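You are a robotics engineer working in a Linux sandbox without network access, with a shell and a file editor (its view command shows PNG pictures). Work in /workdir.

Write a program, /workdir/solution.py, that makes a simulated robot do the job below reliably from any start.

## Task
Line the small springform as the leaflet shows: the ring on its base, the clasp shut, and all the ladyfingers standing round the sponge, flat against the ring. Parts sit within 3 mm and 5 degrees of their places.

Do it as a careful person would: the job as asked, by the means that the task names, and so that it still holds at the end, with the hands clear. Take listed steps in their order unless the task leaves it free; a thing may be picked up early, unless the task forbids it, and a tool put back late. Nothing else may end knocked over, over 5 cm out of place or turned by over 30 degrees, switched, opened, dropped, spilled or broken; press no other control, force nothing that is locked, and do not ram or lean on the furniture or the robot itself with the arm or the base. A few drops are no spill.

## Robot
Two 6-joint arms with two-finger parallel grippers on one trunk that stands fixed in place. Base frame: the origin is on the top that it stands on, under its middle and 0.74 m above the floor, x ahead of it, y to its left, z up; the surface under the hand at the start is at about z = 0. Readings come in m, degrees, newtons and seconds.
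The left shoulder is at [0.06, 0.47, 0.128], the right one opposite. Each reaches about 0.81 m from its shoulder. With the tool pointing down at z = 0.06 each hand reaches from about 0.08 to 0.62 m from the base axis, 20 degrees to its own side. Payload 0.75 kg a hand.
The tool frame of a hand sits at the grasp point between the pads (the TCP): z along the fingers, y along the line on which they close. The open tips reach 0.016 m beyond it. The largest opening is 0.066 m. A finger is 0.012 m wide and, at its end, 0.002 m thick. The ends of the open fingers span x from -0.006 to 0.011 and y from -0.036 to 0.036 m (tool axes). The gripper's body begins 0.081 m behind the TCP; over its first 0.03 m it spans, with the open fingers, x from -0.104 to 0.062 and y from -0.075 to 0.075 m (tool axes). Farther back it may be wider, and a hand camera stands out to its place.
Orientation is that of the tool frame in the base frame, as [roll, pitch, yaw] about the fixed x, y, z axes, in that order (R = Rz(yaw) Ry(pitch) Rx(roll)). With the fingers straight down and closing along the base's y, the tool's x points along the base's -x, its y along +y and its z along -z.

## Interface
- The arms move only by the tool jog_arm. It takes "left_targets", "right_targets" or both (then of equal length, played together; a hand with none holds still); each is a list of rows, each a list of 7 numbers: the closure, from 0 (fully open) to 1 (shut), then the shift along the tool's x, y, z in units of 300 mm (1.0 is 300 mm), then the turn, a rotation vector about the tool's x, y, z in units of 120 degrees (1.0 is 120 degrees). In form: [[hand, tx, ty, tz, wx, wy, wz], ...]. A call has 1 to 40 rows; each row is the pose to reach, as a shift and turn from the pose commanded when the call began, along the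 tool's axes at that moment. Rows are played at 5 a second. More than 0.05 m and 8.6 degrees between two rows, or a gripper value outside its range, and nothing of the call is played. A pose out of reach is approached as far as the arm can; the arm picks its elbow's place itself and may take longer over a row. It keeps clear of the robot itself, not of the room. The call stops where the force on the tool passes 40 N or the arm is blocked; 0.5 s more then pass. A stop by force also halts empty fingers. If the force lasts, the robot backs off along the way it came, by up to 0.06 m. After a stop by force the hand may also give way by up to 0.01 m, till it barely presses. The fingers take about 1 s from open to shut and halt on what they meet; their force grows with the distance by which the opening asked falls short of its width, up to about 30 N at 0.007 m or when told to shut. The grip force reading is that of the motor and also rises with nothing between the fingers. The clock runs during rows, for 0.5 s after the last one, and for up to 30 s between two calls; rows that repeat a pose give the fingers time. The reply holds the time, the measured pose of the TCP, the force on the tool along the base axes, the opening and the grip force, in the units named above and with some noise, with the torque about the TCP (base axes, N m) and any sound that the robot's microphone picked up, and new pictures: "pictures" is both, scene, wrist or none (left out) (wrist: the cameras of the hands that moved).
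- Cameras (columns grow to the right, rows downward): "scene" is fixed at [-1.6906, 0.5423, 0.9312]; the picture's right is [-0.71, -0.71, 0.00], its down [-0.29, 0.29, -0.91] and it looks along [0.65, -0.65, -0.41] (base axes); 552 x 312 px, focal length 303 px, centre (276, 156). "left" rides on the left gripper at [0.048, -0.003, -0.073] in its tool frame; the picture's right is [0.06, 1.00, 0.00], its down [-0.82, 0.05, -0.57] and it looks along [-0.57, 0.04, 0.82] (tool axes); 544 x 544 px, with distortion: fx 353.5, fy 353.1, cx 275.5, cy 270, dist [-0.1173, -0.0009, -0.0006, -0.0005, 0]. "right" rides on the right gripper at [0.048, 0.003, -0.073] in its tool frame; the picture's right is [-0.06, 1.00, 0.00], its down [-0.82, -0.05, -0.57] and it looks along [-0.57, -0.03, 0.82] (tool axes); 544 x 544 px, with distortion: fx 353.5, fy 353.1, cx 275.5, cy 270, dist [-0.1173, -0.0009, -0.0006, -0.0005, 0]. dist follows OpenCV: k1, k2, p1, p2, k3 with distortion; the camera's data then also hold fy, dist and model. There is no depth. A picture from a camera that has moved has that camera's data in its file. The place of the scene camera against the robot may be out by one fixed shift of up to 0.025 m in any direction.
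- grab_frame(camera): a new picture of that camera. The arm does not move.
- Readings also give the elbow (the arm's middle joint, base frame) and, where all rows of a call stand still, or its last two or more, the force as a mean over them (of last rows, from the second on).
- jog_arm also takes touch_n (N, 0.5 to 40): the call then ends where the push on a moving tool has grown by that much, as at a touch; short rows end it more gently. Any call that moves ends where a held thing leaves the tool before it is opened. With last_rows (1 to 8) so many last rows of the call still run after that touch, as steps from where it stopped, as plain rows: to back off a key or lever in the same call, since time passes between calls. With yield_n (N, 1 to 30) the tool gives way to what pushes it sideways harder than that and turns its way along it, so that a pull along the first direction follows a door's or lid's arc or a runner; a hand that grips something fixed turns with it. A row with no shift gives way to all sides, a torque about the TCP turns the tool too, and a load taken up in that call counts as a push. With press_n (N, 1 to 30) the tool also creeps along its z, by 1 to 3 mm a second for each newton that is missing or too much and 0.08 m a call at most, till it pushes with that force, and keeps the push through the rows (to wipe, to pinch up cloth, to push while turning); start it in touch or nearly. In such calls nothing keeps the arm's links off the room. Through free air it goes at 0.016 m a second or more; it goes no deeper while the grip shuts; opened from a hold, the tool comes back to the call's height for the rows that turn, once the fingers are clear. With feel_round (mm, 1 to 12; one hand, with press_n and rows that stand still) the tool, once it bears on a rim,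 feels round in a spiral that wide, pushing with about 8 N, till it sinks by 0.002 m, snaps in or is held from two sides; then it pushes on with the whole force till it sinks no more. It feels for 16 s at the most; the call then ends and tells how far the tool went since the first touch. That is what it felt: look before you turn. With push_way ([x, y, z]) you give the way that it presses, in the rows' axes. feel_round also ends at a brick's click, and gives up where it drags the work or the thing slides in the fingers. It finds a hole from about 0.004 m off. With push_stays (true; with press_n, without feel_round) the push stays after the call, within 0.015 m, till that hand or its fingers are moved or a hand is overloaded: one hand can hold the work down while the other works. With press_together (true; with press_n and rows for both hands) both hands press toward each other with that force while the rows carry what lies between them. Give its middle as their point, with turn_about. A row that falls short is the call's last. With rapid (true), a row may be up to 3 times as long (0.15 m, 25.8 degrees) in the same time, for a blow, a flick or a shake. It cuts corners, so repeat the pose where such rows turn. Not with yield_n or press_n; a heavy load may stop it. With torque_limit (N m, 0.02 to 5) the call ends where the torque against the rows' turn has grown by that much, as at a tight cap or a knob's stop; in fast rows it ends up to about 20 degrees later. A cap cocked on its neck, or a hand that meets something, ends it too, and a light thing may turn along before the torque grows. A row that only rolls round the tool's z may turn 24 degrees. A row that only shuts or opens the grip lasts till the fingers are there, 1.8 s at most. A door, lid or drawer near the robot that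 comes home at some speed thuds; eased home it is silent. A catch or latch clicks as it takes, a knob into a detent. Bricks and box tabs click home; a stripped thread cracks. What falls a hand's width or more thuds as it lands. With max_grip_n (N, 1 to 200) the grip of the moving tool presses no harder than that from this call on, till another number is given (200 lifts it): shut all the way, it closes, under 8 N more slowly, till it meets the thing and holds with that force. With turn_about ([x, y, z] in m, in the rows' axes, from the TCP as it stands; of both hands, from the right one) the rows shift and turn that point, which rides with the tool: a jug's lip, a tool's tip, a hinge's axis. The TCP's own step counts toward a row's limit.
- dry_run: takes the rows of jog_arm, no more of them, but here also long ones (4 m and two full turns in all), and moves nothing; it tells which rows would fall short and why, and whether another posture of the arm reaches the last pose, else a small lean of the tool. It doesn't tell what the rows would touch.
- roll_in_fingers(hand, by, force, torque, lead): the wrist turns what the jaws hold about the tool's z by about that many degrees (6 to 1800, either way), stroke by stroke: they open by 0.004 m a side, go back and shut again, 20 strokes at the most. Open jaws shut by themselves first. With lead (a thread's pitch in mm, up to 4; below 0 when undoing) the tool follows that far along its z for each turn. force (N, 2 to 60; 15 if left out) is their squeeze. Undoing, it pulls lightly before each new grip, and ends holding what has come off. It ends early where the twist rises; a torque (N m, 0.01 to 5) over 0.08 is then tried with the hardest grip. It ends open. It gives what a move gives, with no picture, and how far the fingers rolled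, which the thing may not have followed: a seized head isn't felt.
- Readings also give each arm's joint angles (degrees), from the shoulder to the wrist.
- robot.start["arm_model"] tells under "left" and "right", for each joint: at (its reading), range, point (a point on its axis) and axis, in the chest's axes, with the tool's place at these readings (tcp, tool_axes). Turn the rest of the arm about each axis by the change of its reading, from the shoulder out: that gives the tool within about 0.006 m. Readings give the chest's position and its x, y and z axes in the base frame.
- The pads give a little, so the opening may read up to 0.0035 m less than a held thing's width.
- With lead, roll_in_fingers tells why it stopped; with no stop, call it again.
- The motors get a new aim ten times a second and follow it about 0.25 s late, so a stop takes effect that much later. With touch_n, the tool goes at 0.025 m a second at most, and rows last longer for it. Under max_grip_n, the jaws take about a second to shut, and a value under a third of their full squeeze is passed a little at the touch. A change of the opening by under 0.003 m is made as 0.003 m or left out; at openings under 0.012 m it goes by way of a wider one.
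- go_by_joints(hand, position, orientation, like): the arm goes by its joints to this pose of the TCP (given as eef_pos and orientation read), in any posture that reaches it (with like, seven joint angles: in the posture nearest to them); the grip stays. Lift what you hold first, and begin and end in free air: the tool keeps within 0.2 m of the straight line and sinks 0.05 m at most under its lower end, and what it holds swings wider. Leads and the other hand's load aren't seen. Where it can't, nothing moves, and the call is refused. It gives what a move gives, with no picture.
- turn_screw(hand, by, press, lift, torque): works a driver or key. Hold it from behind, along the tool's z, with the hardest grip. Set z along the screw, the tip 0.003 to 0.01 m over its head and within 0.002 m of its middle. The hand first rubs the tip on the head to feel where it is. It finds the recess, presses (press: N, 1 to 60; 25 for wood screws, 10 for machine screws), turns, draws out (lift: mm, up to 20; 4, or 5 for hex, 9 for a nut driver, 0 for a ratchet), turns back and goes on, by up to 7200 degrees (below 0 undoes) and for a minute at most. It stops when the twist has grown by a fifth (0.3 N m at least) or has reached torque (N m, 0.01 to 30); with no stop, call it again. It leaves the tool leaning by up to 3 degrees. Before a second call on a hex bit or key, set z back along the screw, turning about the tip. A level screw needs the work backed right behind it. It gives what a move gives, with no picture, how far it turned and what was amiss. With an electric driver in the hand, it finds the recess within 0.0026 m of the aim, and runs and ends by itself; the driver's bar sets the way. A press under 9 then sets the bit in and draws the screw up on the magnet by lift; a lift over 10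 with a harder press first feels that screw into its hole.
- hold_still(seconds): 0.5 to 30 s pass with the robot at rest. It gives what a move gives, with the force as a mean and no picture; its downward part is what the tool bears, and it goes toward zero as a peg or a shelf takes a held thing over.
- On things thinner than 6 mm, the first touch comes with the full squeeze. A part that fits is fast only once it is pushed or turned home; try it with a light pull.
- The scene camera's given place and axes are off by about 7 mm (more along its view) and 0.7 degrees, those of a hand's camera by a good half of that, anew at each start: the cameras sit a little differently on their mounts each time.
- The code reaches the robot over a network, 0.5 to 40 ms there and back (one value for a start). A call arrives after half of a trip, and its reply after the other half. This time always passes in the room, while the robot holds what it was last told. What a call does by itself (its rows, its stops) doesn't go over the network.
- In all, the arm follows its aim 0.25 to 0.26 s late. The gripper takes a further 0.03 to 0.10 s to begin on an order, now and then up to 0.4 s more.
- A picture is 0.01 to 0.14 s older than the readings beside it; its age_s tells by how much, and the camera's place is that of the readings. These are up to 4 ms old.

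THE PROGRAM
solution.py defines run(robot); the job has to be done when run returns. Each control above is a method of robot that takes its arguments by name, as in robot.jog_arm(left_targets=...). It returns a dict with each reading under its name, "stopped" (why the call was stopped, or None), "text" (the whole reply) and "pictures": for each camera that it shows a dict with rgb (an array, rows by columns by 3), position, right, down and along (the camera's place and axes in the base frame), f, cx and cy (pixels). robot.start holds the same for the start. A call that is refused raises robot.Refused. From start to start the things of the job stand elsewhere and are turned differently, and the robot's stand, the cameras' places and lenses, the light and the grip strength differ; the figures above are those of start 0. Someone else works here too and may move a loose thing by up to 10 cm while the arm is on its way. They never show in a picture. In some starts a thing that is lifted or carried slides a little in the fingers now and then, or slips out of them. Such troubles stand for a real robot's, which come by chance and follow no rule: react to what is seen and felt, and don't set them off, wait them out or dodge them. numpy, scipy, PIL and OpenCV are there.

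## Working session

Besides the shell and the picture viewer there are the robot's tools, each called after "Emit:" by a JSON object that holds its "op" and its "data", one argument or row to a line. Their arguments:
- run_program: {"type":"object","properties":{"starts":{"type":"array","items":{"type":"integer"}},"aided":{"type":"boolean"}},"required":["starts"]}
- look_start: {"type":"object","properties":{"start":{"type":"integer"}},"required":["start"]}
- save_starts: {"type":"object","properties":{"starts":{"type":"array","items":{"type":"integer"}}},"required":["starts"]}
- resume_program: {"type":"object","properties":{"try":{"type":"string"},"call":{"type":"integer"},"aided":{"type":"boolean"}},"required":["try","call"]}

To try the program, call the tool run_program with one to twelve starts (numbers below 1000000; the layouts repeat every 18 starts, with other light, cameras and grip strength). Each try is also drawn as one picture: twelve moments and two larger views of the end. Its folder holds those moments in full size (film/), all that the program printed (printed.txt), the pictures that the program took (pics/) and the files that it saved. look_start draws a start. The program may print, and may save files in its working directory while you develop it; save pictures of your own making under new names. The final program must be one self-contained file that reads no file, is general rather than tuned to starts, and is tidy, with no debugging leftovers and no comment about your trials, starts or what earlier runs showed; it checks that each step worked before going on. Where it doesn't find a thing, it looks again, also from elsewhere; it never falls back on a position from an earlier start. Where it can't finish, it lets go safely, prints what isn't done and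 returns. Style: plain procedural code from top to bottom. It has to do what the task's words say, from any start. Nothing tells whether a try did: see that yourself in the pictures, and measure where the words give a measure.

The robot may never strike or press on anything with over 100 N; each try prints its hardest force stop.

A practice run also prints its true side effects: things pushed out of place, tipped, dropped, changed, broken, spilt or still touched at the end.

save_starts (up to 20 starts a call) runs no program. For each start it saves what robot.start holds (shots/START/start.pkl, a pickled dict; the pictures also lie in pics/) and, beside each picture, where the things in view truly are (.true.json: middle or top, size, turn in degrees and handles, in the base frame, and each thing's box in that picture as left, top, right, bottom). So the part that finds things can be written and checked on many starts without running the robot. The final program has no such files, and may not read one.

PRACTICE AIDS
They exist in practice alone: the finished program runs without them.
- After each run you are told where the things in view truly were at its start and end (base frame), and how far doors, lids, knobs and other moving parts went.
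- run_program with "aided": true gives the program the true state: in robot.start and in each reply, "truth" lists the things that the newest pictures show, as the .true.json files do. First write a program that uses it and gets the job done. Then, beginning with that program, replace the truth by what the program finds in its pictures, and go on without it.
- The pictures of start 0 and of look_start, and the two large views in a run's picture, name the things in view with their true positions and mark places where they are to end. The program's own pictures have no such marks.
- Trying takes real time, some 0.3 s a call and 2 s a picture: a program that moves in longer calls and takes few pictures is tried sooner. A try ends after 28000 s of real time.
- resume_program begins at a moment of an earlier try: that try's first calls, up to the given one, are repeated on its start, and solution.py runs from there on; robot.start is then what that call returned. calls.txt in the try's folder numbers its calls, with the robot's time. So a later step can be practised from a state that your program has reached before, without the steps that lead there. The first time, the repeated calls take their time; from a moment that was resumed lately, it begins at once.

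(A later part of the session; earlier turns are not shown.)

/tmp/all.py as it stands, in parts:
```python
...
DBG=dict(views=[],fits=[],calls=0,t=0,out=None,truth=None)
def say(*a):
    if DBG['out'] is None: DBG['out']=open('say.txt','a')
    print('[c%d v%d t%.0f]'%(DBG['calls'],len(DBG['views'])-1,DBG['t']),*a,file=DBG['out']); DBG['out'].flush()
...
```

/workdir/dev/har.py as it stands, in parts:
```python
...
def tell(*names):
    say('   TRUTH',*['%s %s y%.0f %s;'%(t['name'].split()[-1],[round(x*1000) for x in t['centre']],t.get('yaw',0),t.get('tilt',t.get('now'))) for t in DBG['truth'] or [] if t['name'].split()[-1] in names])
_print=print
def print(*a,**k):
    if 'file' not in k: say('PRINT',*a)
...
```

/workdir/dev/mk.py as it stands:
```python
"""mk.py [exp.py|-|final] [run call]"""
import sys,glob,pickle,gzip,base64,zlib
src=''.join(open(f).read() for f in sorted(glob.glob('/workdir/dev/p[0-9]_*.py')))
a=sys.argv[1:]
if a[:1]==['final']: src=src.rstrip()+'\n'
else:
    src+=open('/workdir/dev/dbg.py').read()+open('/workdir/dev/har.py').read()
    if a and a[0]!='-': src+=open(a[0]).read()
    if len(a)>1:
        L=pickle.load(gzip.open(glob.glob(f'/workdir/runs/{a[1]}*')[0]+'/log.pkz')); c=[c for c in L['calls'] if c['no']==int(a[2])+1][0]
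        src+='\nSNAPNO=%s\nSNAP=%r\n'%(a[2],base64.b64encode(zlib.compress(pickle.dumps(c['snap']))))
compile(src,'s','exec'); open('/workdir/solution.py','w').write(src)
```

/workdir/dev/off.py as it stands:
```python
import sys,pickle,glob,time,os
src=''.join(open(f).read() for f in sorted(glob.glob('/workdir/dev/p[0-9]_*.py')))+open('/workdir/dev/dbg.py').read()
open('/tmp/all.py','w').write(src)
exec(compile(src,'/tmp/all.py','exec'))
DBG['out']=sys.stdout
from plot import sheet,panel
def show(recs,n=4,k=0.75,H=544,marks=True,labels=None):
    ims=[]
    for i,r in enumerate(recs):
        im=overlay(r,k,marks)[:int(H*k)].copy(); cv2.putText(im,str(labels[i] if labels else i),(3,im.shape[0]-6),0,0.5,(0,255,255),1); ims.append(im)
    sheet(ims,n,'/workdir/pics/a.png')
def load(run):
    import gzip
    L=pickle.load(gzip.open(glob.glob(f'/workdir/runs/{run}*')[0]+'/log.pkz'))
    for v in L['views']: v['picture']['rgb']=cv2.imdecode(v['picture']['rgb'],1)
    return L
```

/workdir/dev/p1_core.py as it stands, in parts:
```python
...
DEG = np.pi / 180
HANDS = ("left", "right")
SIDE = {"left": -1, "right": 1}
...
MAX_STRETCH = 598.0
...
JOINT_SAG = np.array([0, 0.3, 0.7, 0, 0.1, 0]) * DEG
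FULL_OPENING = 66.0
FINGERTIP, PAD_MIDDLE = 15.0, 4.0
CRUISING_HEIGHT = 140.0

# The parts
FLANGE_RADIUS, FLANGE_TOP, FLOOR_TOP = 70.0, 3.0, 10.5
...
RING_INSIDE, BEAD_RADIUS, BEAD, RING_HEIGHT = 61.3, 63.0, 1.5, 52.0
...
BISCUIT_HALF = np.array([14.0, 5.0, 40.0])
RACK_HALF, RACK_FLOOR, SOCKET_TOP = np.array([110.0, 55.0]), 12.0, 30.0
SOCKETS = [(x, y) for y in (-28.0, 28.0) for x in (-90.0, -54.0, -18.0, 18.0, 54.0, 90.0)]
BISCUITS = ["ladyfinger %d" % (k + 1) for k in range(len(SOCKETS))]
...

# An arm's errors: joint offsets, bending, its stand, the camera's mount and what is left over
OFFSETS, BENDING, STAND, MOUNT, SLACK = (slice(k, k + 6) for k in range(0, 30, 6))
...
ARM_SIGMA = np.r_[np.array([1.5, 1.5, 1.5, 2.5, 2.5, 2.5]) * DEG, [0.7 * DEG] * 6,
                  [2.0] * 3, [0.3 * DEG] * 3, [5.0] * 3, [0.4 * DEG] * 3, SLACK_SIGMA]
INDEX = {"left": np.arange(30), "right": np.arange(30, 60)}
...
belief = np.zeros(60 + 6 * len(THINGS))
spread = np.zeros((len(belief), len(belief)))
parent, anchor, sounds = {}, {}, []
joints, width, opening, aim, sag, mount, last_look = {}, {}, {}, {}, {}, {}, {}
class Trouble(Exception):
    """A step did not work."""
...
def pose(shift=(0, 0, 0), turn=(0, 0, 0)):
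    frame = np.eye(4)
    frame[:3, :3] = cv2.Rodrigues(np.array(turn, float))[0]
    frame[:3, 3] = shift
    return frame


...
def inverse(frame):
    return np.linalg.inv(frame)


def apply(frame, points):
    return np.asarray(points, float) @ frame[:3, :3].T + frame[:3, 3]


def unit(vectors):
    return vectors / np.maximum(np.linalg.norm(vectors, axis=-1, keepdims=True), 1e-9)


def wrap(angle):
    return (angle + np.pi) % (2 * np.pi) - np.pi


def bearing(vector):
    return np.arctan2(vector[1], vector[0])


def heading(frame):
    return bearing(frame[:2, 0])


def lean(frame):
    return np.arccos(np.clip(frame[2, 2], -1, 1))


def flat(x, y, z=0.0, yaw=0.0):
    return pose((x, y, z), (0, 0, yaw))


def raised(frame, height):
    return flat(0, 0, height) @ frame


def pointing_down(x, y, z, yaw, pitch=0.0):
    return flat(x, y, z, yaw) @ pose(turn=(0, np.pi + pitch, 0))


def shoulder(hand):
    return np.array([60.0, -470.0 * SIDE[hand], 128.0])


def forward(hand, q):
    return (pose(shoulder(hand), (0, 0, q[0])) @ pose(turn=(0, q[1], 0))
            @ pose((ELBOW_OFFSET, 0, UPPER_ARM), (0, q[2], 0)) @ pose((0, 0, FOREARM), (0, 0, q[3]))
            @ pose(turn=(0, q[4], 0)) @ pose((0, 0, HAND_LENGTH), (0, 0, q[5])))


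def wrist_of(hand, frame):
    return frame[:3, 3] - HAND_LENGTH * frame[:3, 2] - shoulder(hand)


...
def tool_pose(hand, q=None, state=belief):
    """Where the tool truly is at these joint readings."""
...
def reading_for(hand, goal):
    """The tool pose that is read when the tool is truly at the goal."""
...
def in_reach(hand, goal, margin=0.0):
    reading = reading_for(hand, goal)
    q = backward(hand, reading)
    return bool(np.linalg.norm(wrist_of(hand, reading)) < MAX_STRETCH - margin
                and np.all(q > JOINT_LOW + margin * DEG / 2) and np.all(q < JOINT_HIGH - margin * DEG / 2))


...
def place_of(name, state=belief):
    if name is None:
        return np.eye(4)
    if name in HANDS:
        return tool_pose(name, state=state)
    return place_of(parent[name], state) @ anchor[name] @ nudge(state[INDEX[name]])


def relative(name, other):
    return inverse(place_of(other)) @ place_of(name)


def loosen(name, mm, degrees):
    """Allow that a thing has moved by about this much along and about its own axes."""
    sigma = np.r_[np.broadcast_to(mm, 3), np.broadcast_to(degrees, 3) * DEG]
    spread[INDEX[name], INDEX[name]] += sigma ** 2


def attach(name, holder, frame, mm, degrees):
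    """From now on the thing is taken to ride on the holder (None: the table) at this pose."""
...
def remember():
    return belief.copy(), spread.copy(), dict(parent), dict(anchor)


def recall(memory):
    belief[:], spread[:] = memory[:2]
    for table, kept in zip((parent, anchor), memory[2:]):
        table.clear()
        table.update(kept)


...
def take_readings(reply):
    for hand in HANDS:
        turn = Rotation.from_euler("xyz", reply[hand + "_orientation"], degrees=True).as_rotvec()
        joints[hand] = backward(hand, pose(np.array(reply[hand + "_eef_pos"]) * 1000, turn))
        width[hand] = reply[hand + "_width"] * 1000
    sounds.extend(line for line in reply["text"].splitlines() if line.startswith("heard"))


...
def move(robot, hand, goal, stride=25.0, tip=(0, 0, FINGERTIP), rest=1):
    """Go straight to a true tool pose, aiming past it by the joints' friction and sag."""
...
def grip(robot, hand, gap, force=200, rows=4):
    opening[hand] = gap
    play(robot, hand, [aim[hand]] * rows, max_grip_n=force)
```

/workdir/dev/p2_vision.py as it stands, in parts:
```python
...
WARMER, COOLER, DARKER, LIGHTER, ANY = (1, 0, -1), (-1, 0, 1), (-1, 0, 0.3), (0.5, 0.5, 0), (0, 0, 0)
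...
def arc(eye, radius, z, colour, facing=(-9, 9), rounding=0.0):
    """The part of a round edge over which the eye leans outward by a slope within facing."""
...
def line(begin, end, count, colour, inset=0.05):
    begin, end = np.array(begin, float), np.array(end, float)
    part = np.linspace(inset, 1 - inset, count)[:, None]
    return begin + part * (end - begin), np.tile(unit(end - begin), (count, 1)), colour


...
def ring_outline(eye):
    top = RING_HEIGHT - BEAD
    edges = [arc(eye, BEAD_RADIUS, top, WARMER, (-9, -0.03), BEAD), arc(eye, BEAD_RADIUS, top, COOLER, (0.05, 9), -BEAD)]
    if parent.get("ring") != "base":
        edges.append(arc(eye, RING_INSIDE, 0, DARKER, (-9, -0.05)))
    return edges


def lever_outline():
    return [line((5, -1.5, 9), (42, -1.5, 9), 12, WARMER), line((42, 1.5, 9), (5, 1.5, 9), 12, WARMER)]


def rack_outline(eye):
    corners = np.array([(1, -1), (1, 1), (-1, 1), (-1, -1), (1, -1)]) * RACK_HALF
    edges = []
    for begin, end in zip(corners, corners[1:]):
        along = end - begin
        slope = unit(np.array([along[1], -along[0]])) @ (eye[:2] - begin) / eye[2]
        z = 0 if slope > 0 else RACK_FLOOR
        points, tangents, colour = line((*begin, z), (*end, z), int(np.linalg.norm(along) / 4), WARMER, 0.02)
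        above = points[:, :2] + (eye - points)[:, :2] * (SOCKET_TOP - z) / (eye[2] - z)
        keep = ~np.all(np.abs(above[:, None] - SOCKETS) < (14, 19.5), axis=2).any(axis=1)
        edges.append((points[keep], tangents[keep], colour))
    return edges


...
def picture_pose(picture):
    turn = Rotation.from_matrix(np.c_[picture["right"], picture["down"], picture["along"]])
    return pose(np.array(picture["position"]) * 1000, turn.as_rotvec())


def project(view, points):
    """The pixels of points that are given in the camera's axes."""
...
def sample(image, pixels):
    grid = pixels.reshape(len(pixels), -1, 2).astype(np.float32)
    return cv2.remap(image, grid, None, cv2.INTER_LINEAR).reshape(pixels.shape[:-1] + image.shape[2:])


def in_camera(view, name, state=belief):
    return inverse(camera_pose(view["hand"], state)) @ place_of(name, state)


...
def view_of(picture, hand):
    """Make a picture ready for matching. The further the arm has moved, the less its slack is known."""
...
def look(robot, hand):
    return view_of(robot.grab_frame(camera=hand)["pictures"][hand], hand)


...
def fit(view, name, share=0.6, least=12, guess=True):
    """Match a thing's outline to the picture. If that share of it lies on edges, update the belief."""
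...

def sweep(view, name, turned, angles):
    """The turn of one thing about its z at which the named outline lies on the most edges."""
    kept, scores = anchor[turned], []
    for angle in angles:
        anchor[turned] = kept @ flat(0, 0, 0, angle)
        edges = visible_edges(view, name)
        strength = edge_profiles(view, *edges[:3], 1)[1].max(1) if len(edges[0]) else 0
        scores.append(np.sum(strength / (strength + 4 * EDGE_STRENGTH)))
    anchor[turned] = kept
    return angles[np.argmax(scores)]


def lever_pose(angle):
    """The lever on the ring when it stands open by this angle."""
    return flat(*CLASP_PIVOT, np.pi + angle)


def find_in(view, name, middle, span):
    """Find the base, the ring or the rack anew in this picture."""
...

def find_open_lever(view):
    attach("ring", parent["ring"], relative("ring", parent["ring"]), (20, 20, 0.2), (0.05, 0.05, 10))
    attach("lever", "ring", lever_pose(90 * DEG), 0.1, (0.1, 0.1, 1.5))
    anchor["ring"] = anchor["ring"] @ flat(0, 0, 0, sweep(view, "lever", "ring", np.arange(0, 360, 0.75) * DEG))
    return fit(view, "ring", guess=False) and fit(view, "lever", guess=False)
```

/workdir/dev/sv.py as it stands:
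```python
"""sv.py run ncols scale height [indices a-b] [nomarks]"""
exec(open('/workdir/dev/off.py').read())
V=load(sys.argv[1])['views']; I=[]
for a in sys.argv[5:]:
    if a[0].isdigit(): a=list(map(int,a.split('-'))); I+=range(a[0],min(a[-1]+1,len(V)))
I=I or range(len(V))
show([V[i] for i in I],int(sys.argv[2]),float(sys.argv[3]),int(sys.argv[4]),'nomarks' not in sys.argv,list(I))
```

View /workdir/pics/a.png

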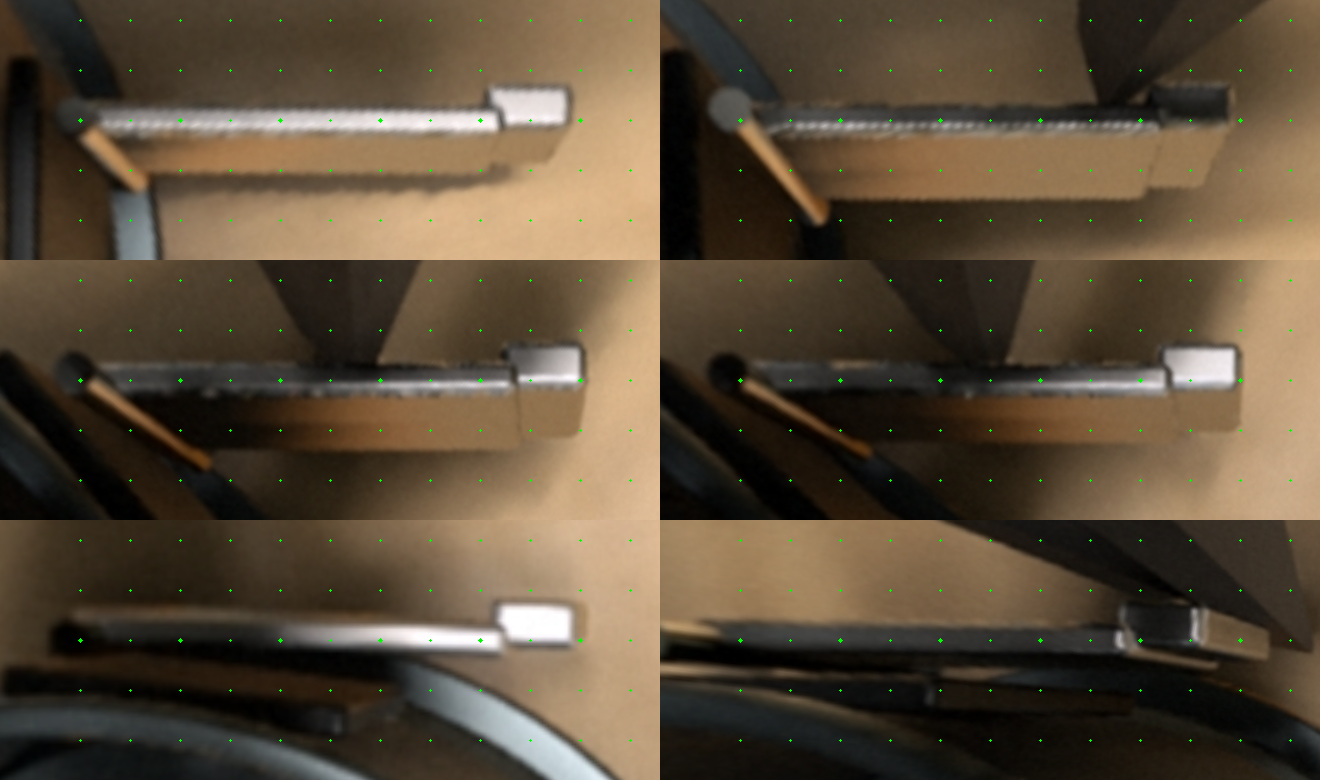

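```bash
cd /workdir/dev; python3 - <<'E'
s=open('p2_vision.py').read()
a=s.index('def lever_outline'); b=s.index('def rack_outline')
s=s[:a]+'''def lever_outline():
    sides = [((24, -1.5), (41, -1.5), 6), ((43, -0.5), (50, -0.5), 4), ((50, -0.5), (50, 3.5), 4),
             ((50, 3.5), (42, 3.5), 4), ((40, 1.5), (5, 1.5), 12)]
    return [line((*begin, 9), (*end, 9), count, WARMER, 0.15) for begin, end, count in sides]


'''+s[b:]
a=s.index('def sweep'); b=s.index('def lever_pose')
s=s[:a]+s[b:]
a=s.index('def find_open_lever')
s=s[:a]+'''def find_lever(view, turn, angles):
    """Find the lever, open by one of these angles, on a ring that may have turned by up to turn."""
    edges = lever_outline()
    points, tangents = (np.vstack([edge[k] for edge in edges]) for k in (0, 1))
    outward = 0.9 * np.cross(tangents, (0, 0, 1))
    yaws = np.arange(-turn, turn, 0.5) * DEG
    frames = np.array([in_camera(view, "ring") @ flat(0, 0, 0, yaw) for yaw in yaws])
    warmth, scores = view["image"] @ np.float32(WARMER), []
    for angle in angles:
        outside, inside = (project(view, np.array([apply(frame, points + side * outward)
                                                   for frame in frames @ lever_pose(angle * DEG)])) for side in (1, -1))
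        rise = (sample(warmth, outside) - sample(warmth, inside)) * sample(view["clear"], inside)
        scores.append(np.sum(rise / (np.abs(rise) + 12), 1))
    row, column = np.unravel_index(np.argmax(scores), np.shape(scores))
    memory = remember()
    attach("ring", parent["ring"], relative("ring", parent["ring"]) @ flat(0, 0, 0, yaws[column]),
           (1, 1, 0.2) if parent["ring"] else (20, 20, 0.2), (0.05, 0.05, 2))
    attach("lever", "ring", lever_pose(angles[row] * DEG), 0.1, (0.1, 0.1, 2))
    if fit(view, "ring", guess=False) and fit(view, "lever", least=22, guess=False):
        return True
    recall(memory)
    return False


def clasp_angle():
    return wrap(heading(relative("lever", "ring")) - np.pi)


'''
open('p2_vision.py','w').write(s)
E
cat > p3_find.py <<'E'
# ---------------------------------------------------------------- looking round

def begin(robot):
    """Take the first readings, and learn from the fingers how the cameras sit."""
    belief[:], spread[:] = 0, 0
    parent.clear()
    take_readings(robot.start)
    for hand in HANDS:
        picture = robot.start["pictures"][hand]
        spread[INDEX[hand], INDEX[hand]] = ARM_SIGMA ** 2
        mount[hand] = inverse(forward(hand, joints[hand])) @ picture_pose(picture)
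        last_look[hand], opening[hand], sag[hand] = joints[hand], FULL_OPENING, JOINT_SAG
        aim[hand] = forward(hand, joints[hand] - JOINT_SAG)
        attach(hand + " fingers", hand, np.eye(4), 0.1, 0.1)
        fit(view_of(picture, hand), hand + " fingers")


def need(condition, complaint):
    if not condition:
        raise Trouble(complaint)


def spot(name):
    return place_of(name)[:3, 3]


def within_reach(hand, goal):
    """The goal, drawn toward the shoulder if it is too far off."""
    back = flat(*(5 * unit(shoulder(hand)[:2] - goal[:2, 3])))
    for _ in range(20):
        if np.linalg.norm(wrist_of(hand, reading_for(hand, goal))) < MAX_STRETCH - 2:
            break
        goal = back @ goal
    return goal


def rise(robot, hand, height):
    here = tool_pose(hand)
    if here[2, 3] < height - 8:
        move(robot, hand, within_reach(hand, raised(here, height - here[2, 3])), 15)


def travel(robot, hand, goal, height=CRUISING_HEIGHT):
    """Go to a pose by way of a height that clears everything on the table."""
    rise(robot, hand, height)
    if goal[2, 3] < height - 8:
        move(robot, hand, within_reach(hand, raised(goal, height - goal[2, 3])))
    move(robot, hand, goal)


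def park(robot, hand):
    travel(robot, hand, pointing_down(290, -440 * SIDE[hand], 230, 0))


def viewpoint(hand, point, distance, yaw=None):
    """A tool pose from which the camera sees the point, from as nearly above as the arm allows."""
    outward = bearing(point - shoulder(hand))
    for pitch in np.array([-12, -6, 0, 6, 12, 20, 30, 40]) * DEG:
        for turn in (outward if yaw is None else yaw, outward):
            frame = pointing_down(0, 0, 0, turn, pitch)
            frame[:3, 3] = point - apply(frame @ mount[hand], distance * unit(np.array([0, -0.42, 1])))
            if in_reach(hand, frame, 4):
                return frame
    raise Trouble("the %s camera cannot be brought over %s" % (hand, np.round(point)))


def look_at(robot, hand, point, distance, yaw=None):
    travel(robot, hand, viewpoint(hand, np.array(point, float), distance, yaw))
    return look(robot, hand)


def find(robot, hand, name):
    """Look for a thing where it last was, then over one part of the table after another."""
    for x, y in [spot(name)[:2] for known in parent if known == name and not parent[name]] + SEARCH_PLACES[name]:
        if find_in(look_at(robot, hand, (x, y, 0), 330), name, (x, y), 180):
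            return
    raise Trouble("the %s was not found" % name)


def see_pan(view, moved=0.3):
    loosen("base", (moved, moved, 0), (0, 0, moved / 2))
    return any([fit(view, "base", least=20), fit(view, "ring", least=20)])


def survey_pan(robot, hand, angles):
    """Find the pan anew, and how its clasp is turned."""
    outward = bearing(spot("base") - shoulder(hand))
    for turn in (0, 70, -70):
        view = look_at(robot, hand, spot("base"), 290, outward + turn * DEG)
        if not (see_pan(view, 3) or find_in(view, "base", spot("base"), 130)):
            find(robot, hand, "base")
        elif find_lever(view, 180, angles):
            return view
    raise Trouble("the clasp was not found")


E
cat > p4_pan.py <<'E'
# ---------------------------------------------------------------- the ring and its clasp

def pinch(x, y, z, yaw, pitch=0.0):
    """The tool pose that has the middle of the pads at this point."""
    return pointing_down(x, y, z, yaw, pitch) @ pose((-PAD_MIDDLE, 0, 0))


def wall_grip(azimuth, side, pitch=0.0, radius=RING_INSIDE + 0.7):
    """A pose astride the ring's wall, in the ring's frame."""
    return flat(0, 0, 0, azimuth) @ pinch(radius, 0, WALL_GRIP_HEIGHT, side * np.pi / 2, pitch)


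def ring_seat():
    """Where the ring is to sit, with its clasp where the left hand can work it."""
    return flat(*spot("base")[:2], FLANGE_TOP, bearing(shoulder("left") - spot("base")) + 125 * DEG)


def choose_wall_grip(hand, ring_poses, azimuths):
    for pitch in (0, 15, 30):
        for azimuth in azimuths:
            for side in (-1, 1):
                hold = wall_grip(azimuth * DEG, side, pitch * DEG)
                if all(in_reach(hand, raised(ring @ hold, 45), 6) for ring in ring_poses):
                    return hold
    raise Trouble("the ring cannot be taken within the %s arm's reach" % hand)


def take_ring(robot):
    find(robot, "left", "ring")
    outward = bearing(spot("ring") - shoulder("left"))
    for turn in (0, 70, -70):
        view = look_at(robot, "left", spot("ring"), 280, outward + turn * DEG)
        need(fit(view, "ring") or find_in(view, "ring", spot("ring"), 130), "the ring has been moved")
        if find_lever(view, 180, np.arange(78, 91, 2)):
            break
    else:
        raise Trouble("the clasp was not found")
    hold = choose_wall_grip("left", [place_of("ring"), ring_seat()], (-150, -170, -40, 160, -15))
    opening["left"] = 30
    travel(robot, "left", raised(place_of("ring") @ hold, 45))
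    for height in (28, 0):
        need(fit(look(robot, "left"), "ring"), "the ring has been moved")
        move(robot, "left", raised(place_of("ring") @ hold, height), 8)
    need(fit(look(robot, "left"), "ring"), "the ring has been moved")
    grip(robot, "left", 0)
    need(0.8 < width["left"] < 6, "the ring is not between the fingers")
    attach("ring", "left", relative("ring", "left"), 1.5, 1.5)


def see_held_ring(robot):
    view = look(robot, "left")
    for slide in (0.3, 4):
        loosen("ring", slide, slide)
        if width["left"] > 0.8 and fit(view, "ring"):
            fit(view, "lever")
            return view
    raise Trouble("the ring has slipped")


def lower_ring(robot):
    """Carry the ring over the base and lower it, looking at both after each step."""
    rise(robot, "left", WALL_GRIP_HEIGHT + 50)
    see_held_ring(robot)
    for height in (45, 30, 20, 11, 4, -2):
        held = relative("ring", "left")
        move(robot, "left", raised(ring_seat(), height) @ inverse(held), 15 if height > 40 else 5, held[:3, 3])
        view = see_held_ring(robot)
        if height > 10 and not fit(view, "base"):
            find(robot, "left", "base")
            raise Trouble("the base has been moved")
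    grip(robot, "left", 18)
    attach("ring", "base", relative("ring", "base"), 2, 2)
    rise(robot, "left", 110)


def ring_is_seated():
    ring = relative("ring", "base")
    return np.linalg.norm(ring[:3, 3] - (0, 0, FLANGE_TOP)) < 2.5 and lean(ring) < 2 * DEG


def set_ring_on_base(robot):
    if "base" not in parent:
        find(robot, "left", "base")
    if parent.get("ring") != "left":
        take_ring(robot)
    lower_ring(robot)
    see_pan(look(robot, "left"), 1)
    need(see_pan(look_at(robot, "left", spot("base"), 240)) and ring_is_seated(), "the ring does not sit on the base")
    ring = relative("ring", "base")
    attach("ring", "base", flat(*ring[:2, 3], FLANGE_TOP, heading(ring)), (0.5, 0.5, 0.1), (0.05, 0.05, 2))


def come_astride(robot, hand, hold, gap, angles):
    """Bring the open fingers down on both sides of the pan's wall."""
    opening[hand] = gap
    travel(robot, hand, raised(place_of("ring") @ hold, 45), 95)
    view = look(robot, hand)
    need(see_pan(view), "the pan has been moved")
    if len(angles):
        need(find_lever(view, 8, angles), "the clasp was not found")
    move(robot, hand, raised(place_of("ring") @ hold, 28), 8)
    need(see_pan(look(robot, hand)), "the pan has been moved")
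    move(robot, hand, place_of("ring") @ hold, 8)
    need(relative(hand, "ring")[2, 3] < hold[2, 3] + 4, "the fingers did not get down beside the wall")


def lever_push(angle, spin):
    """Tool pose and opening with one finger behind the lever and the other just inside the wall."""
    touch = apply(lever_pose(angle), (37, 1.5, 0))
    radius = np.hypot(*touch[:2])
    gap = radius - RING_INSIDE + 5
    return wall_grip(bearing(touch) + 6.5 / radius - spin, 1, 0, radius - gap / 2), gap


def swing_lever(robot):
    """Push the lever round till it snaps over. The ring turns along a little, and the hand follows it."""
    start = clasp_angle()
    come_astride(robot, "left", *lever_push(start, -6 * DEG), start / DEG + np.arange(-4, 5, 2))
    for angle in np.linspace(start, 12 * DEG, 8)[1:]:
        hold, opening["left"] = lever_push(angle, 0.22 * (start - angle))
        move(robot, "left", place_of("ring") @ hold, 4)
    grip(robot, "left", opening["left"] + 6)
    rise(robot, "left", 100)
    view = look(robot, "left")
    need(see_pan(view, 4) and find_lever(view, 40, ANY_ANGLE), "the clasp was not found")
    need(clasp_angle() < 12 * DEG, "the lever did not swing over")


def shut_clasp(robot):
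    """Swing the lever to the wall, then pinch its end against the wall till it clicks."""
    survey_pan(robot, "left", ANY_ANGLE)
    sounds.clear()
    if clasp_angle() > 12 * DEG:
        swing_lever(robot)
    come_astride(robot, "left", pinch(-32.5, -63.5, WALL_GRIP_HEIGHT, -17 * DEG), 38, NEARLY_SHUT)
    grip(robot, "left", 0, rows=6)
    grip(robot, "left", 34)
    rise(robot, "left", 100)
    view = look(robot, "left")
    need(see_pan(view, 2) and find_lever(view, 12, NEARLY_SHUT), "the clasp was not found")
    clicked = any("click" in sound for sound in sounds)
    need(clasp_angle() < (5 if clicked else 1) * DEG, "the clasp did not click shut")


# ---------------------------------------------------------------- sliding the pan to the right hand

def room_at(points):
    """How far a pan standing at these points is from the rack and from the robot's post."""
    beside = np.abs((points - spot("rack")[:2]) @ place_of("rack")[:2, :2]) - RACK_HALF
    return np.minimum(np.linalg.norm(beside.clip(0), axis=-1) - FLANGE_RADIUS,
                      np.linalg.norm(points, axis=-1) - POST_CLEARANCE)


def plan_slide():
    """A way with one bend to a free spot that both hands reach."""
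    start = spot("base")[:2]
    grid = np.mgrid[130:341:10, -160:161:10].reshape(2, -1).T.astype(float)
    left, right = (np.linalg.norm(grid - shoulder(hand)[:2], axis=1) for hand in HANDS)
    merit = 4 * room_at(grid).clip(None, 30) - (right - 420).clip(0) - 2 * (left - 570).clip(0)
    goal = grid[np.argmax(merit - 0.05 * np.linalg.norm(grid - start, axis=1))]
    parts = np.linspace(0.1, 1, 10)[:, None, None]
    room = room_at(np.vstack([start + parts * (grid - start), goal + parts * (grid - goal)])).min(0)
    length = np.linalg.norm(grid - start, axis=1) + np.linalg.norm(grid - goal, axis=1)
    return grid[np.argmax(10 * room.clip(None, 30) - length)], goal


def bring_pan(robot):
    """Slide the pan by its wall till the right hand reaches all round it."""
    if "rack" not in parent:
        find_rack(robot)
    if np.linalg.norm((spot("base") - shoulder("right"))[:2]) > PAN_REACH:
        park(robot, "right")
        survey_pan(robot, "left", NEARLY_SHUT)
        stops = [flat(x, y, FLANGE_TOP - 1, heading(place_of("ring"))) for x, y in plan_slide()]
        nearest = (bearing(shoulder("left") - stops[-1][:3, 3]) - heading(stops[-1])) / DEG
        azimuths = sorted(range(-55, 225, 10), key=lambda azimuth: abs(wrap((azimuth - nearest) * DEG)))
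        come_astride(robot, "left", choose_wall_grip("left", [place_of("ring")] + stops, azimuths), 18, ())
        grip(robot, "left", 0)
        hold, base = relative("left", "ring"), relative("base", "left")
        try:
            for stop in stops:
                start = tool_pose("left")[:3, 3]
                way = (stop @ hold)[:2, 3] - start[:2]
                for part in np.linspace(1, 0, int(np.linalg.norm(way) / 40) + 2)[1:]:
                    move(robot, "left", flat(*(-part * way)) @ stop @ hold, 8)
        finally:
            base = tool_pose("left") @ base
            attach("base", None, flat(*base[:2, 3], 0, heading(base)), (3, 3, 0.2), (0.05, 0.05, 3))
            loosen("ring", (1, 1, 0), 0)
        grip(robot, "left", 18)
        rise(robot, "left", 110)
        need(see_pan(look(robot, "left")), "the pan did not slide along")
    park(robot, "left")


E
cat > p5_line.py <<'E'
# ---------------------------------------------------------------- the ladyfingers

def socket_pose(name):
    return flat(*SOCKETS[BISCUITS.index(name)], RACK_FLOOR + BISCUIT_HALF[2], np.pi / 2)


def find_rack(robot):
    first = "rack" not in parent
    find(robot, "right", "rack")
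    for name in BISCUITS if first else ():
        attach(name, "rack", socket_pose(name), (0.5, 0.5, 0.2), 0.5)
    need(fit(look_at(robot, "right", spot("rack"), 260, heading(place_of("rack")) + np.pi / 2), "rack"),
         "the rack has been moved")


def biscuit_grip(frame):
    """The tool pose that holds a standing ladyfinger by its faces, with the camera toward the robot."""
    holds = [frame @ pinch(0, 0, BISCUIT_GRIP_HEIGHT, yaw) for yaw in (0, np.pi)]
    return min(holds, key=lambda hold: hold[0, 0] + 0.2 * hold[1, 0] - 3 * in_reach("right", hold, 6))


def slot_pose(azimuth, radius=SLOT_RADIUS):
    return place_of("ring") @ flat(0, 0, 0, azimuth) @ flat(radius, 0, FLOOR_TOP - FLANGE_TOP + BISCUIT_HALF[2], np.pi / 2)


def in_pan():
    return [name for name in BISCUITS if parent.get(name) == "ring"]


def see_held(view, name):
    for slide in (0.1, 3):
        loosen(name, (slide, 0.1, slide), (0.2, 2 * slide, 0.2))
        if width["right"] > 5 and fit(view, name):
            return
    raise Trouble(name + " has slipped")


def take_biscuit(robot, name):
    opening["right"] = 26
    travel(robot, "right", raised(biscuit_grip(place_of(name)), 45))
    for height in (22, 0):
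        view = look(robot, "right")
        need(fit(view, "rack") and fit(view, name), name + " is not where it was")
        move(robot, "right", raised(biscuit_grip(place_of(name)), height), 8)
    grip(robot, "right", 0, BISCUIT_FORCE)
    need(6 < width["right"] < 13, name + " is not between the fingers")
    attach(name, "right", relative(name, "right"), (0.5, 1, 0.3), (1, 0.5, 1))
    rise(robot, "right", CARRYING_HEIGHT)


def stand_biscuit(robot, name, azimuth, aside):
    for height, inward, off in ((90, 3, 1), (52, 3, 1), (36, 1.5, 0.7), (23, 0, 0.4), (11, 0, 0.2), (0, 0, 0)):
        held = relative(name, "right")
        slot = raised(slot_pose(azimuth + off * aside / SLOT_RADIUS, SLOT_RADIUS - inward * (1 if aside else 0.4)), height)
        goal = min((slot @ flat(0, 0, 0, yaw) @ inverse(held) for yaw in (0, np.pi)),
                   key=lambda frame: -frame[:3, 0] @ biscuit_grip(slot_pose(azimuth))[:3, 0])
        move(robot, "right", goal, 20 if height > 60 else 6, apply(held, (0, 0, -BISCUIT_HALF[2])))
        if height in (90, 52, 23, 0):
            view = look(robot, "right")
            see_held(view, name)
            need(see_pan(view, 0.1) or height < 30, "the pan has been moved")
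            check(name)
    grip(robot, "right", 22, BISCUIT_FORCE)
    attach(name, "ring", relative(name, "ring"), (1, 1, 1), 2)
    rise(robot, "right", CRUISING_HEIGHT)
    view = look(robot, "right")
    see_pan(view)
    fit(view, name)
    check(name)


def check(name):
    pass


def line_pan(robot):
    survey_pan(robot, "right", NEARLY_SHUT)
    for k, name in enumerate(BISCUITS):
        take_biscuit(robot, name)
        stand_biscuit(robot, name, (15 + 30 * k - (0.25 * (k - 5) if k < 11 else 0)) * DEG, 3 if k < 11 else 0)


def run(robot):
    begin(robot)
    for step in (set_ring_on_base, shut_clasp, bring_pan, line_pan):
        step(robot)
    park(robot, "right")
E
python3 - <<'E'
s=open('p1_core.py').read()
s=s.replace("CRUISING_HEIGHT = 140.0\n","")
s=s.replace("# An arm's errors",'''# How the job is done
CRUISING_HEIGHT, CARRYING_HEIGHT = 135.0, 178.0
WALL_GRIP_HEIGHT, BISCUIT_GRIP_HEIGHT, BISCUIT_FORCE = 43.0, 35.0, 4
SLOT_RADIUS = 55.0
PAN_REACH, POST_CLEARANCE = 470.0, 155.0
ANY_ANGLE, NEARLY_SHUT = np.arange(0, 91, 2), np.arange(0, 9, 2)
SEARCH_PLACES = {"base": [(300, 70), (300, 270), (220, -20), (300, 450)],
                 "ring": [(310, 310), (300, 120), (320, 480), (200, 200)],
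                 "rack": [(330, -240), (280, -80), (320, -420)]}

# An arm's errors''')
open('p1_core.py','w').write(s)
s=open('har.py').read()
s=s.replace("_print=print\n",'''def check(name):
    F=relative(name,'ring'); T=DBG['truth'] or []; r=[t for t in T if t['name'].endswith('pan ring')]; msg=''
    az=bearing(F[:3,3]); ax=flat(0,0,0,-az)[:3,:3]@F[:3,2]
    if r:
        R=inverse(flat(*np.array(r[0]['centre'][:2])*1000,0,r[0]['yaw']*DEG)); B=[(apply(R,np.array(t['centre'])*1000),t) for t in T if t['name']=='ladyfinger']
        if B: p,t=min(B,key=lambda b:np.linalg.norm(b[0]-F[:3,3])); msg='TRUE r %.1f az %.1f z %.0f tilt %s'%(np.hypot(*p[:2]),bearing(p)/DEG,p[2],t['tilt'])
    say('   CHECK',name,'r %.1f az %.1f z %.1f out %.1f tang %.1f yaw %.1f'%(np.hypot(*F[:2,3]),az/DEG,F[2,3]+3,ax[0]/DEG,ax[1]/DEG,wrap(2*(heading(F)-az-np.pi/2))/2/DEG),msg)
_print=print
''')
open('har.py','w').write(s)
E
python3 mk.py
```

```text
(no output)
```

Emit:
{"op": "run_program", "data": {
  "starts": [4],
  "aided": true
}}

```text
start 4: the program ran to its end; ended at 66 s after 59 calls; force stops 0; side effects: none; picture: runs/011_start4/film.png
truly, at the start (base frame, m): small pan base middle [0.341, 0.056, 0.015], turned -155.0 degrees; small pan ring middle [0.353, 0.253, 0.026], turned -116.0 degrees; ladyfinger middle [0.327, -0.301, 0.052], turned 166.0 degrees; ladyfinger middle [0.335, -0.266, 0.052], turned 166.0 degrees; ladyfinger middle [0.344, -0.231, 0.052], turned 166.0 degrees; ladyfinger middle [0.352, -0.196, 0.052], turned 166.0 degrees; ladyfinger middle [0.361, -0.161, 0.052], turned 166.0 degrees; ladyfinger middle [0.37, -0.126, 0.052], turned 166.0 degrees; ladyfinger middle [0.272, -0.288, 0.052], turned 166.0 degrees; ladyfinger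 middle [0.281, -0.253, 0.052], turned 166.0 degrees; ladyfinger middle [0.289, -0.218, 0.052], turned 166.0 degrees; ladyfinger middle [0.298, -0.183, 0.052], turned 166.0 degrees; ladyfinger middle [0.307, -0.148, 0.052], turned 166.0 degrees; ladyfinger middle [0.315, -0.113, 0.052], turned 166.0 degrees; biscuit rack middle [0.321, -0.207, 0.015], turned -104.0 degrees; springform leaflet middle [0.585, 0.025, 0.133], turned -85.0 degrees
truly, at the end (base frame, m): small pan base middle [0.341, 0.056, 0.015], turned -155.0 degrees; small pan ring middle [0.342, 0.056, 0.029], turned -131.0 degrees; ladyfinger middle [0.327, -0.301, 0.052], turned 166.0 degrees; ladyfinger middle [0.335, -0.266, 0.052], turned 166.0 degrees; ladyfinger middle [0.344, -0.231, 0.052], turned 166.0 degrees; ladyfinger middle [0.352, -0.196, 0.052], turned 166.0 degrees; ladyfinger middle [0.361, -0.161, 0.052], turned 166.0 degrees; ladyfinger middle [0.37, -0.126, 0.052], turned 166.0 degrees; ladyfinger middle [0.272, -0.288, 0.052], turned 166.0 degrees; ladyfinger middle [0.281, -0.253, 0.052], turned 166.0 degrees; ladyfinger middle [0.289, -0.218, 0.052], turned 166.0 degrees; ladyfinger middle [0.298, -0.183, 0.052], turned 166.0 degrees; ladyfinger middle [0.307, -0.148, 0.052], turned 166.0 degrees; ladyfinger middle [0.315, -0.113, 0.052], turned 166.0 degrees; small pan clasp middle [0.296, 0.113, 0.031], turned to 5.0 degrees (shut 0.0, open 90.0); springform leaflet middle [0.585, 0.025, 0.133], turned -85.0 degrees
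truly, parts that move: small pan clasp turns from 0 (shut) to 90 (open) degrees: 90 at the start, 5 to 90 on the way, 5 at the end
"solution.py", line 1064, in run
    step(robot)
    ~~~~^^^^^^^
  File "solution.py", line 918, in shut_clasp
    come_astride(robot, "left", pinch(-32.5, -63.5, WALL_GRIP_HEIGHT, -17 * DEG), 38, NEARLY_SHUT)
    ~~~~~~~~~~~~^^^^^^^^^^^^^^^^^^^^^^^^^^^^^^^^^^^^^^^^^^^^^^^^^^^^^^^^^^^^^^^^^^^^^^^^^^^^^^^^^^
  File "solution.py", line 883, in come_astride
    need(find_lever(view, 8, angles), "the clasp was not found")
    ~~~~^^^^^^^^^^^^^^^^^^^^^^^^^^^^^^^^^^^^^^^^^^^^^^^^^^^^^^^^
  File "solution.py", line 707, in need
    raise Trouble(complaint)
<run_path>.Trouble: the clasp was not found
```

```bash
cd /workdir/dev; grep  "FAIL\|!!\|lever\|grip\|CHECK" ../runs/011*/say.txt | cut -c1-150 | head -90; tail -12 ../runs/011*/say.txt
```

```text
[c6 v4 t7]   fit lever FAIL n30 q0.33 chi0 d0.0 (12.0 -68.5 28.0 yaw -90.0 lean 0.0) ring
[c8 v5 t10]   fit lever OK n30 q0.87 chi0 d0.1 (12.0 -68.5 28.0 yaw -90.6 lean 0.0) ring
[c16 v8 t18] grip left (0,) {} w 3.0 f 33.0 F [-0.6, 1.7, 1.5]
[c18 v9 t20]   fit lever unseen 0
[c20 v10 t23]   fit lever unseen 0
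[c22 v11 t25]   fit lever unseen 0
[c24 v12 t26]   fit lever unseen 0
[c26 v13 t27]   fit lever unseen 0
[c28 v14 t28]   fit lever unseen 0
[c30 v15 t30]   fit lever unseen 0
[c31 v15 t31] grip left (18,) {} w 18.2 f 0.1 F [-1.7, 1.7, 2.3]
[c38 v18 t38]   fit lever unseen 20
[c40 v19 t41]   fit lever unseen 18
[c42 v20 t46]   fit lever OK n30 q0.87 chi0 d0.7 (12.0 -68.5 28.0 yaw -93.3 lean 0.0) ring
[c44 v21 t49]   fit lever OK n30 q0.87 chi2 d1.0 (12.0 -68.5 28.0 yaw -91.0 lean 0.0) ring
[c55 v22 t63] grip left (np.float64(30.948405794352894),) {} w 31.0 f 0.0 F [-3.4, 4.5, 0.2]
[c57 v23 t65]   fit lever OK n30 q0.60 chi0 d0.3 (12.0 -68.5 28.0 yaw -173.6 lean 0.0) ring
[c59 v24 t66]   fit lever FAIL n30 q0.47 chi0 d0.0 (12.0 -68.5 28.0 yaw -174.0 lean 0.0) ring
    need(find_lever(view, 8, angles), "the clasp was not found")
    step(robot)
    ~~~~^^^^^^^
  File "solution.py", line 918, in shut_clasp
    come_astride(robot, "left", pinch(-32.5, -63.5, WALL_GRIP_HEIGHT, -17 * DEG), 38, NEARLY_SHUT)
    ~~~~~~~~~~~~^^^^^^^^^^^^^^^^^^^^^^^^^^^^^^^^^^^^^^^^^^^^^^^^^^^^^^^^^^^^^^^^^^^^^^^^^^^^^^^^^^
  File "solution.py", line 883, in come_astride
    need(find_lever(view, 8, angles), "the clasp was not found")
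    ~~~~^^^^^^^^^^^^^^^^^^^^^^^^^^^^^^^^^^^^^^^^^^^^^^^^^^^^^^^^
  File "solution.py", line 707, in need
    raise Trouble(complaint)
<run_path>.Trouble: the clasp was not found
```

```bash
cd /workdir/dev; python3 sv.py 011 3 1.1 300 4 5 9 18-24
```

```text
(no output)
```

View /workdir/pics/a.png

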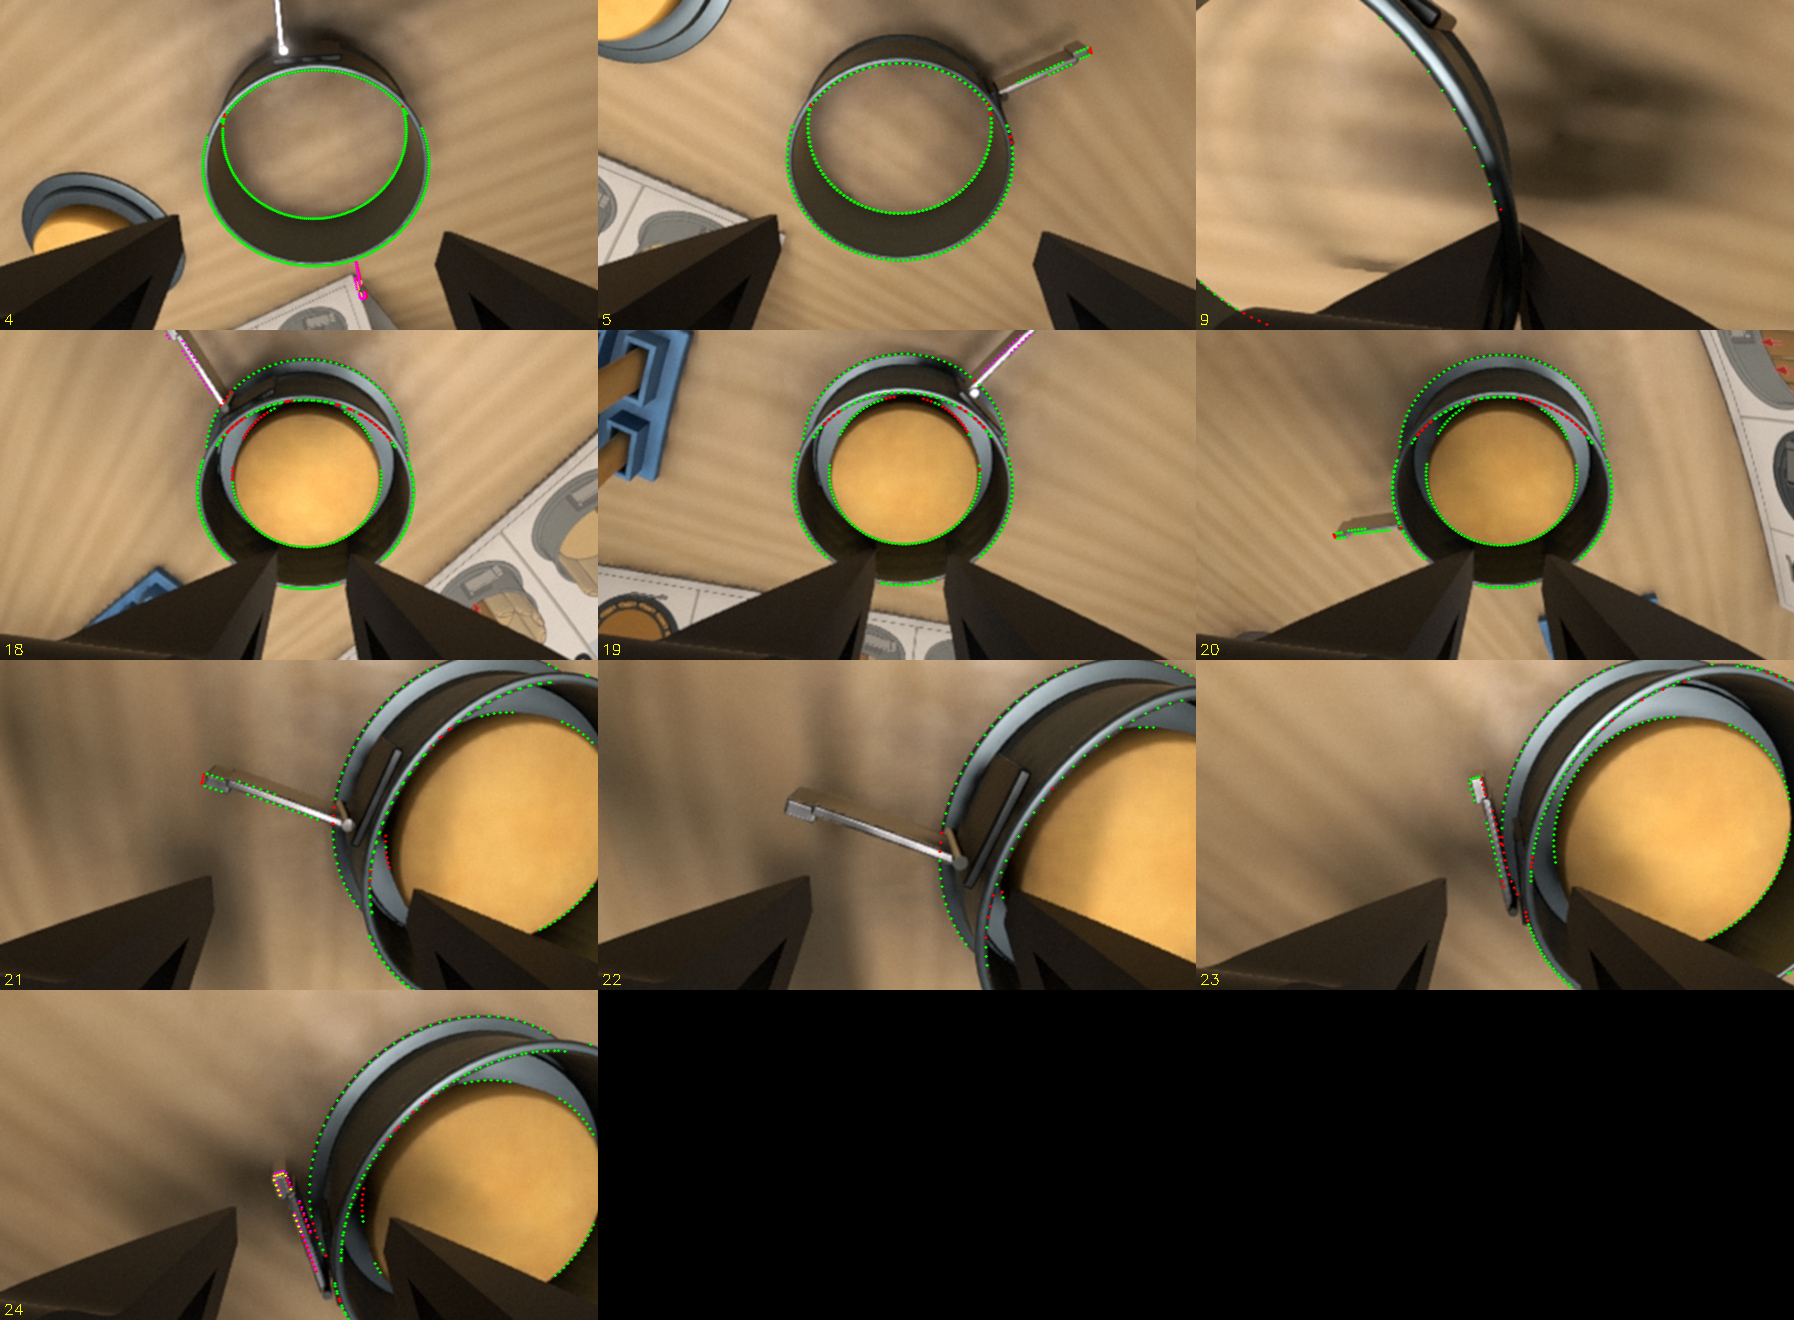

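```bash
cd /workdir/dev; python3 - <<'E'
s=open('p2_vision.py').read()
s=s.replace("count, WARMER, 0.15)","count, ANY, 0.15)").replace("arc(eye, BEAD_RADIUS, top, COOLER, (0.05, 9), -BEAD)","arc(eye, BEAD_RADIUS, top, ANY, (0.05, 9), -BEAD)")
open('p2_vision.py','w').write(s)
s=open('p3_find.py').read()
s=s.replace("[0, -0.42, 1]","[0, -0.33, 1]").replace("[-12, -6, 0,","[-17, -12, -6, 0,")
s=s.replace('''    travel(robot, hand, viewpoint(hand, np.array(point, float), distance, yaw))
''','''    rise(robot, hand, CRUISING_HEIGHT)
    if not held_by(hand):
        opening[hand] = FULL_OPENING
    travel(robot, hand, viewpoint(hand, np.array(point, float), distance, yaw))
''').replace('''def within_reach''','''def held_by(hand):
    return next((name for name in ["ring"] + BISCUITS if parent.get(name) == hand), None)


def within_reach''')
open('p3_find.py','w').write(s)
E
cat > x4.py <<'E'

def experiment(robot):
    begin(robot)
    for step in (set_ring_on_base, shut_clasp, bring_pan):
        for k in range(3):
            try: step(robot); break
            except Trouble as t:
                say('TROUBLE',t); rise(robot,'left',135)
            finally: tell('base','ring','clasp')
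        else: return
    survey_pan(robot,'right',NEARLY_SHUT); tell('base','ring','clasp')
    for yaw in (0,90):
        v=look_at(robot,'right',apply(place_of('ring'),(-10,-50,40)),170,yaw*DEG); see_pan(v); find_lever(v,10,NEARLY_SHUT)
E
python3 mk.py x4.py
```

```text
(no output)
```

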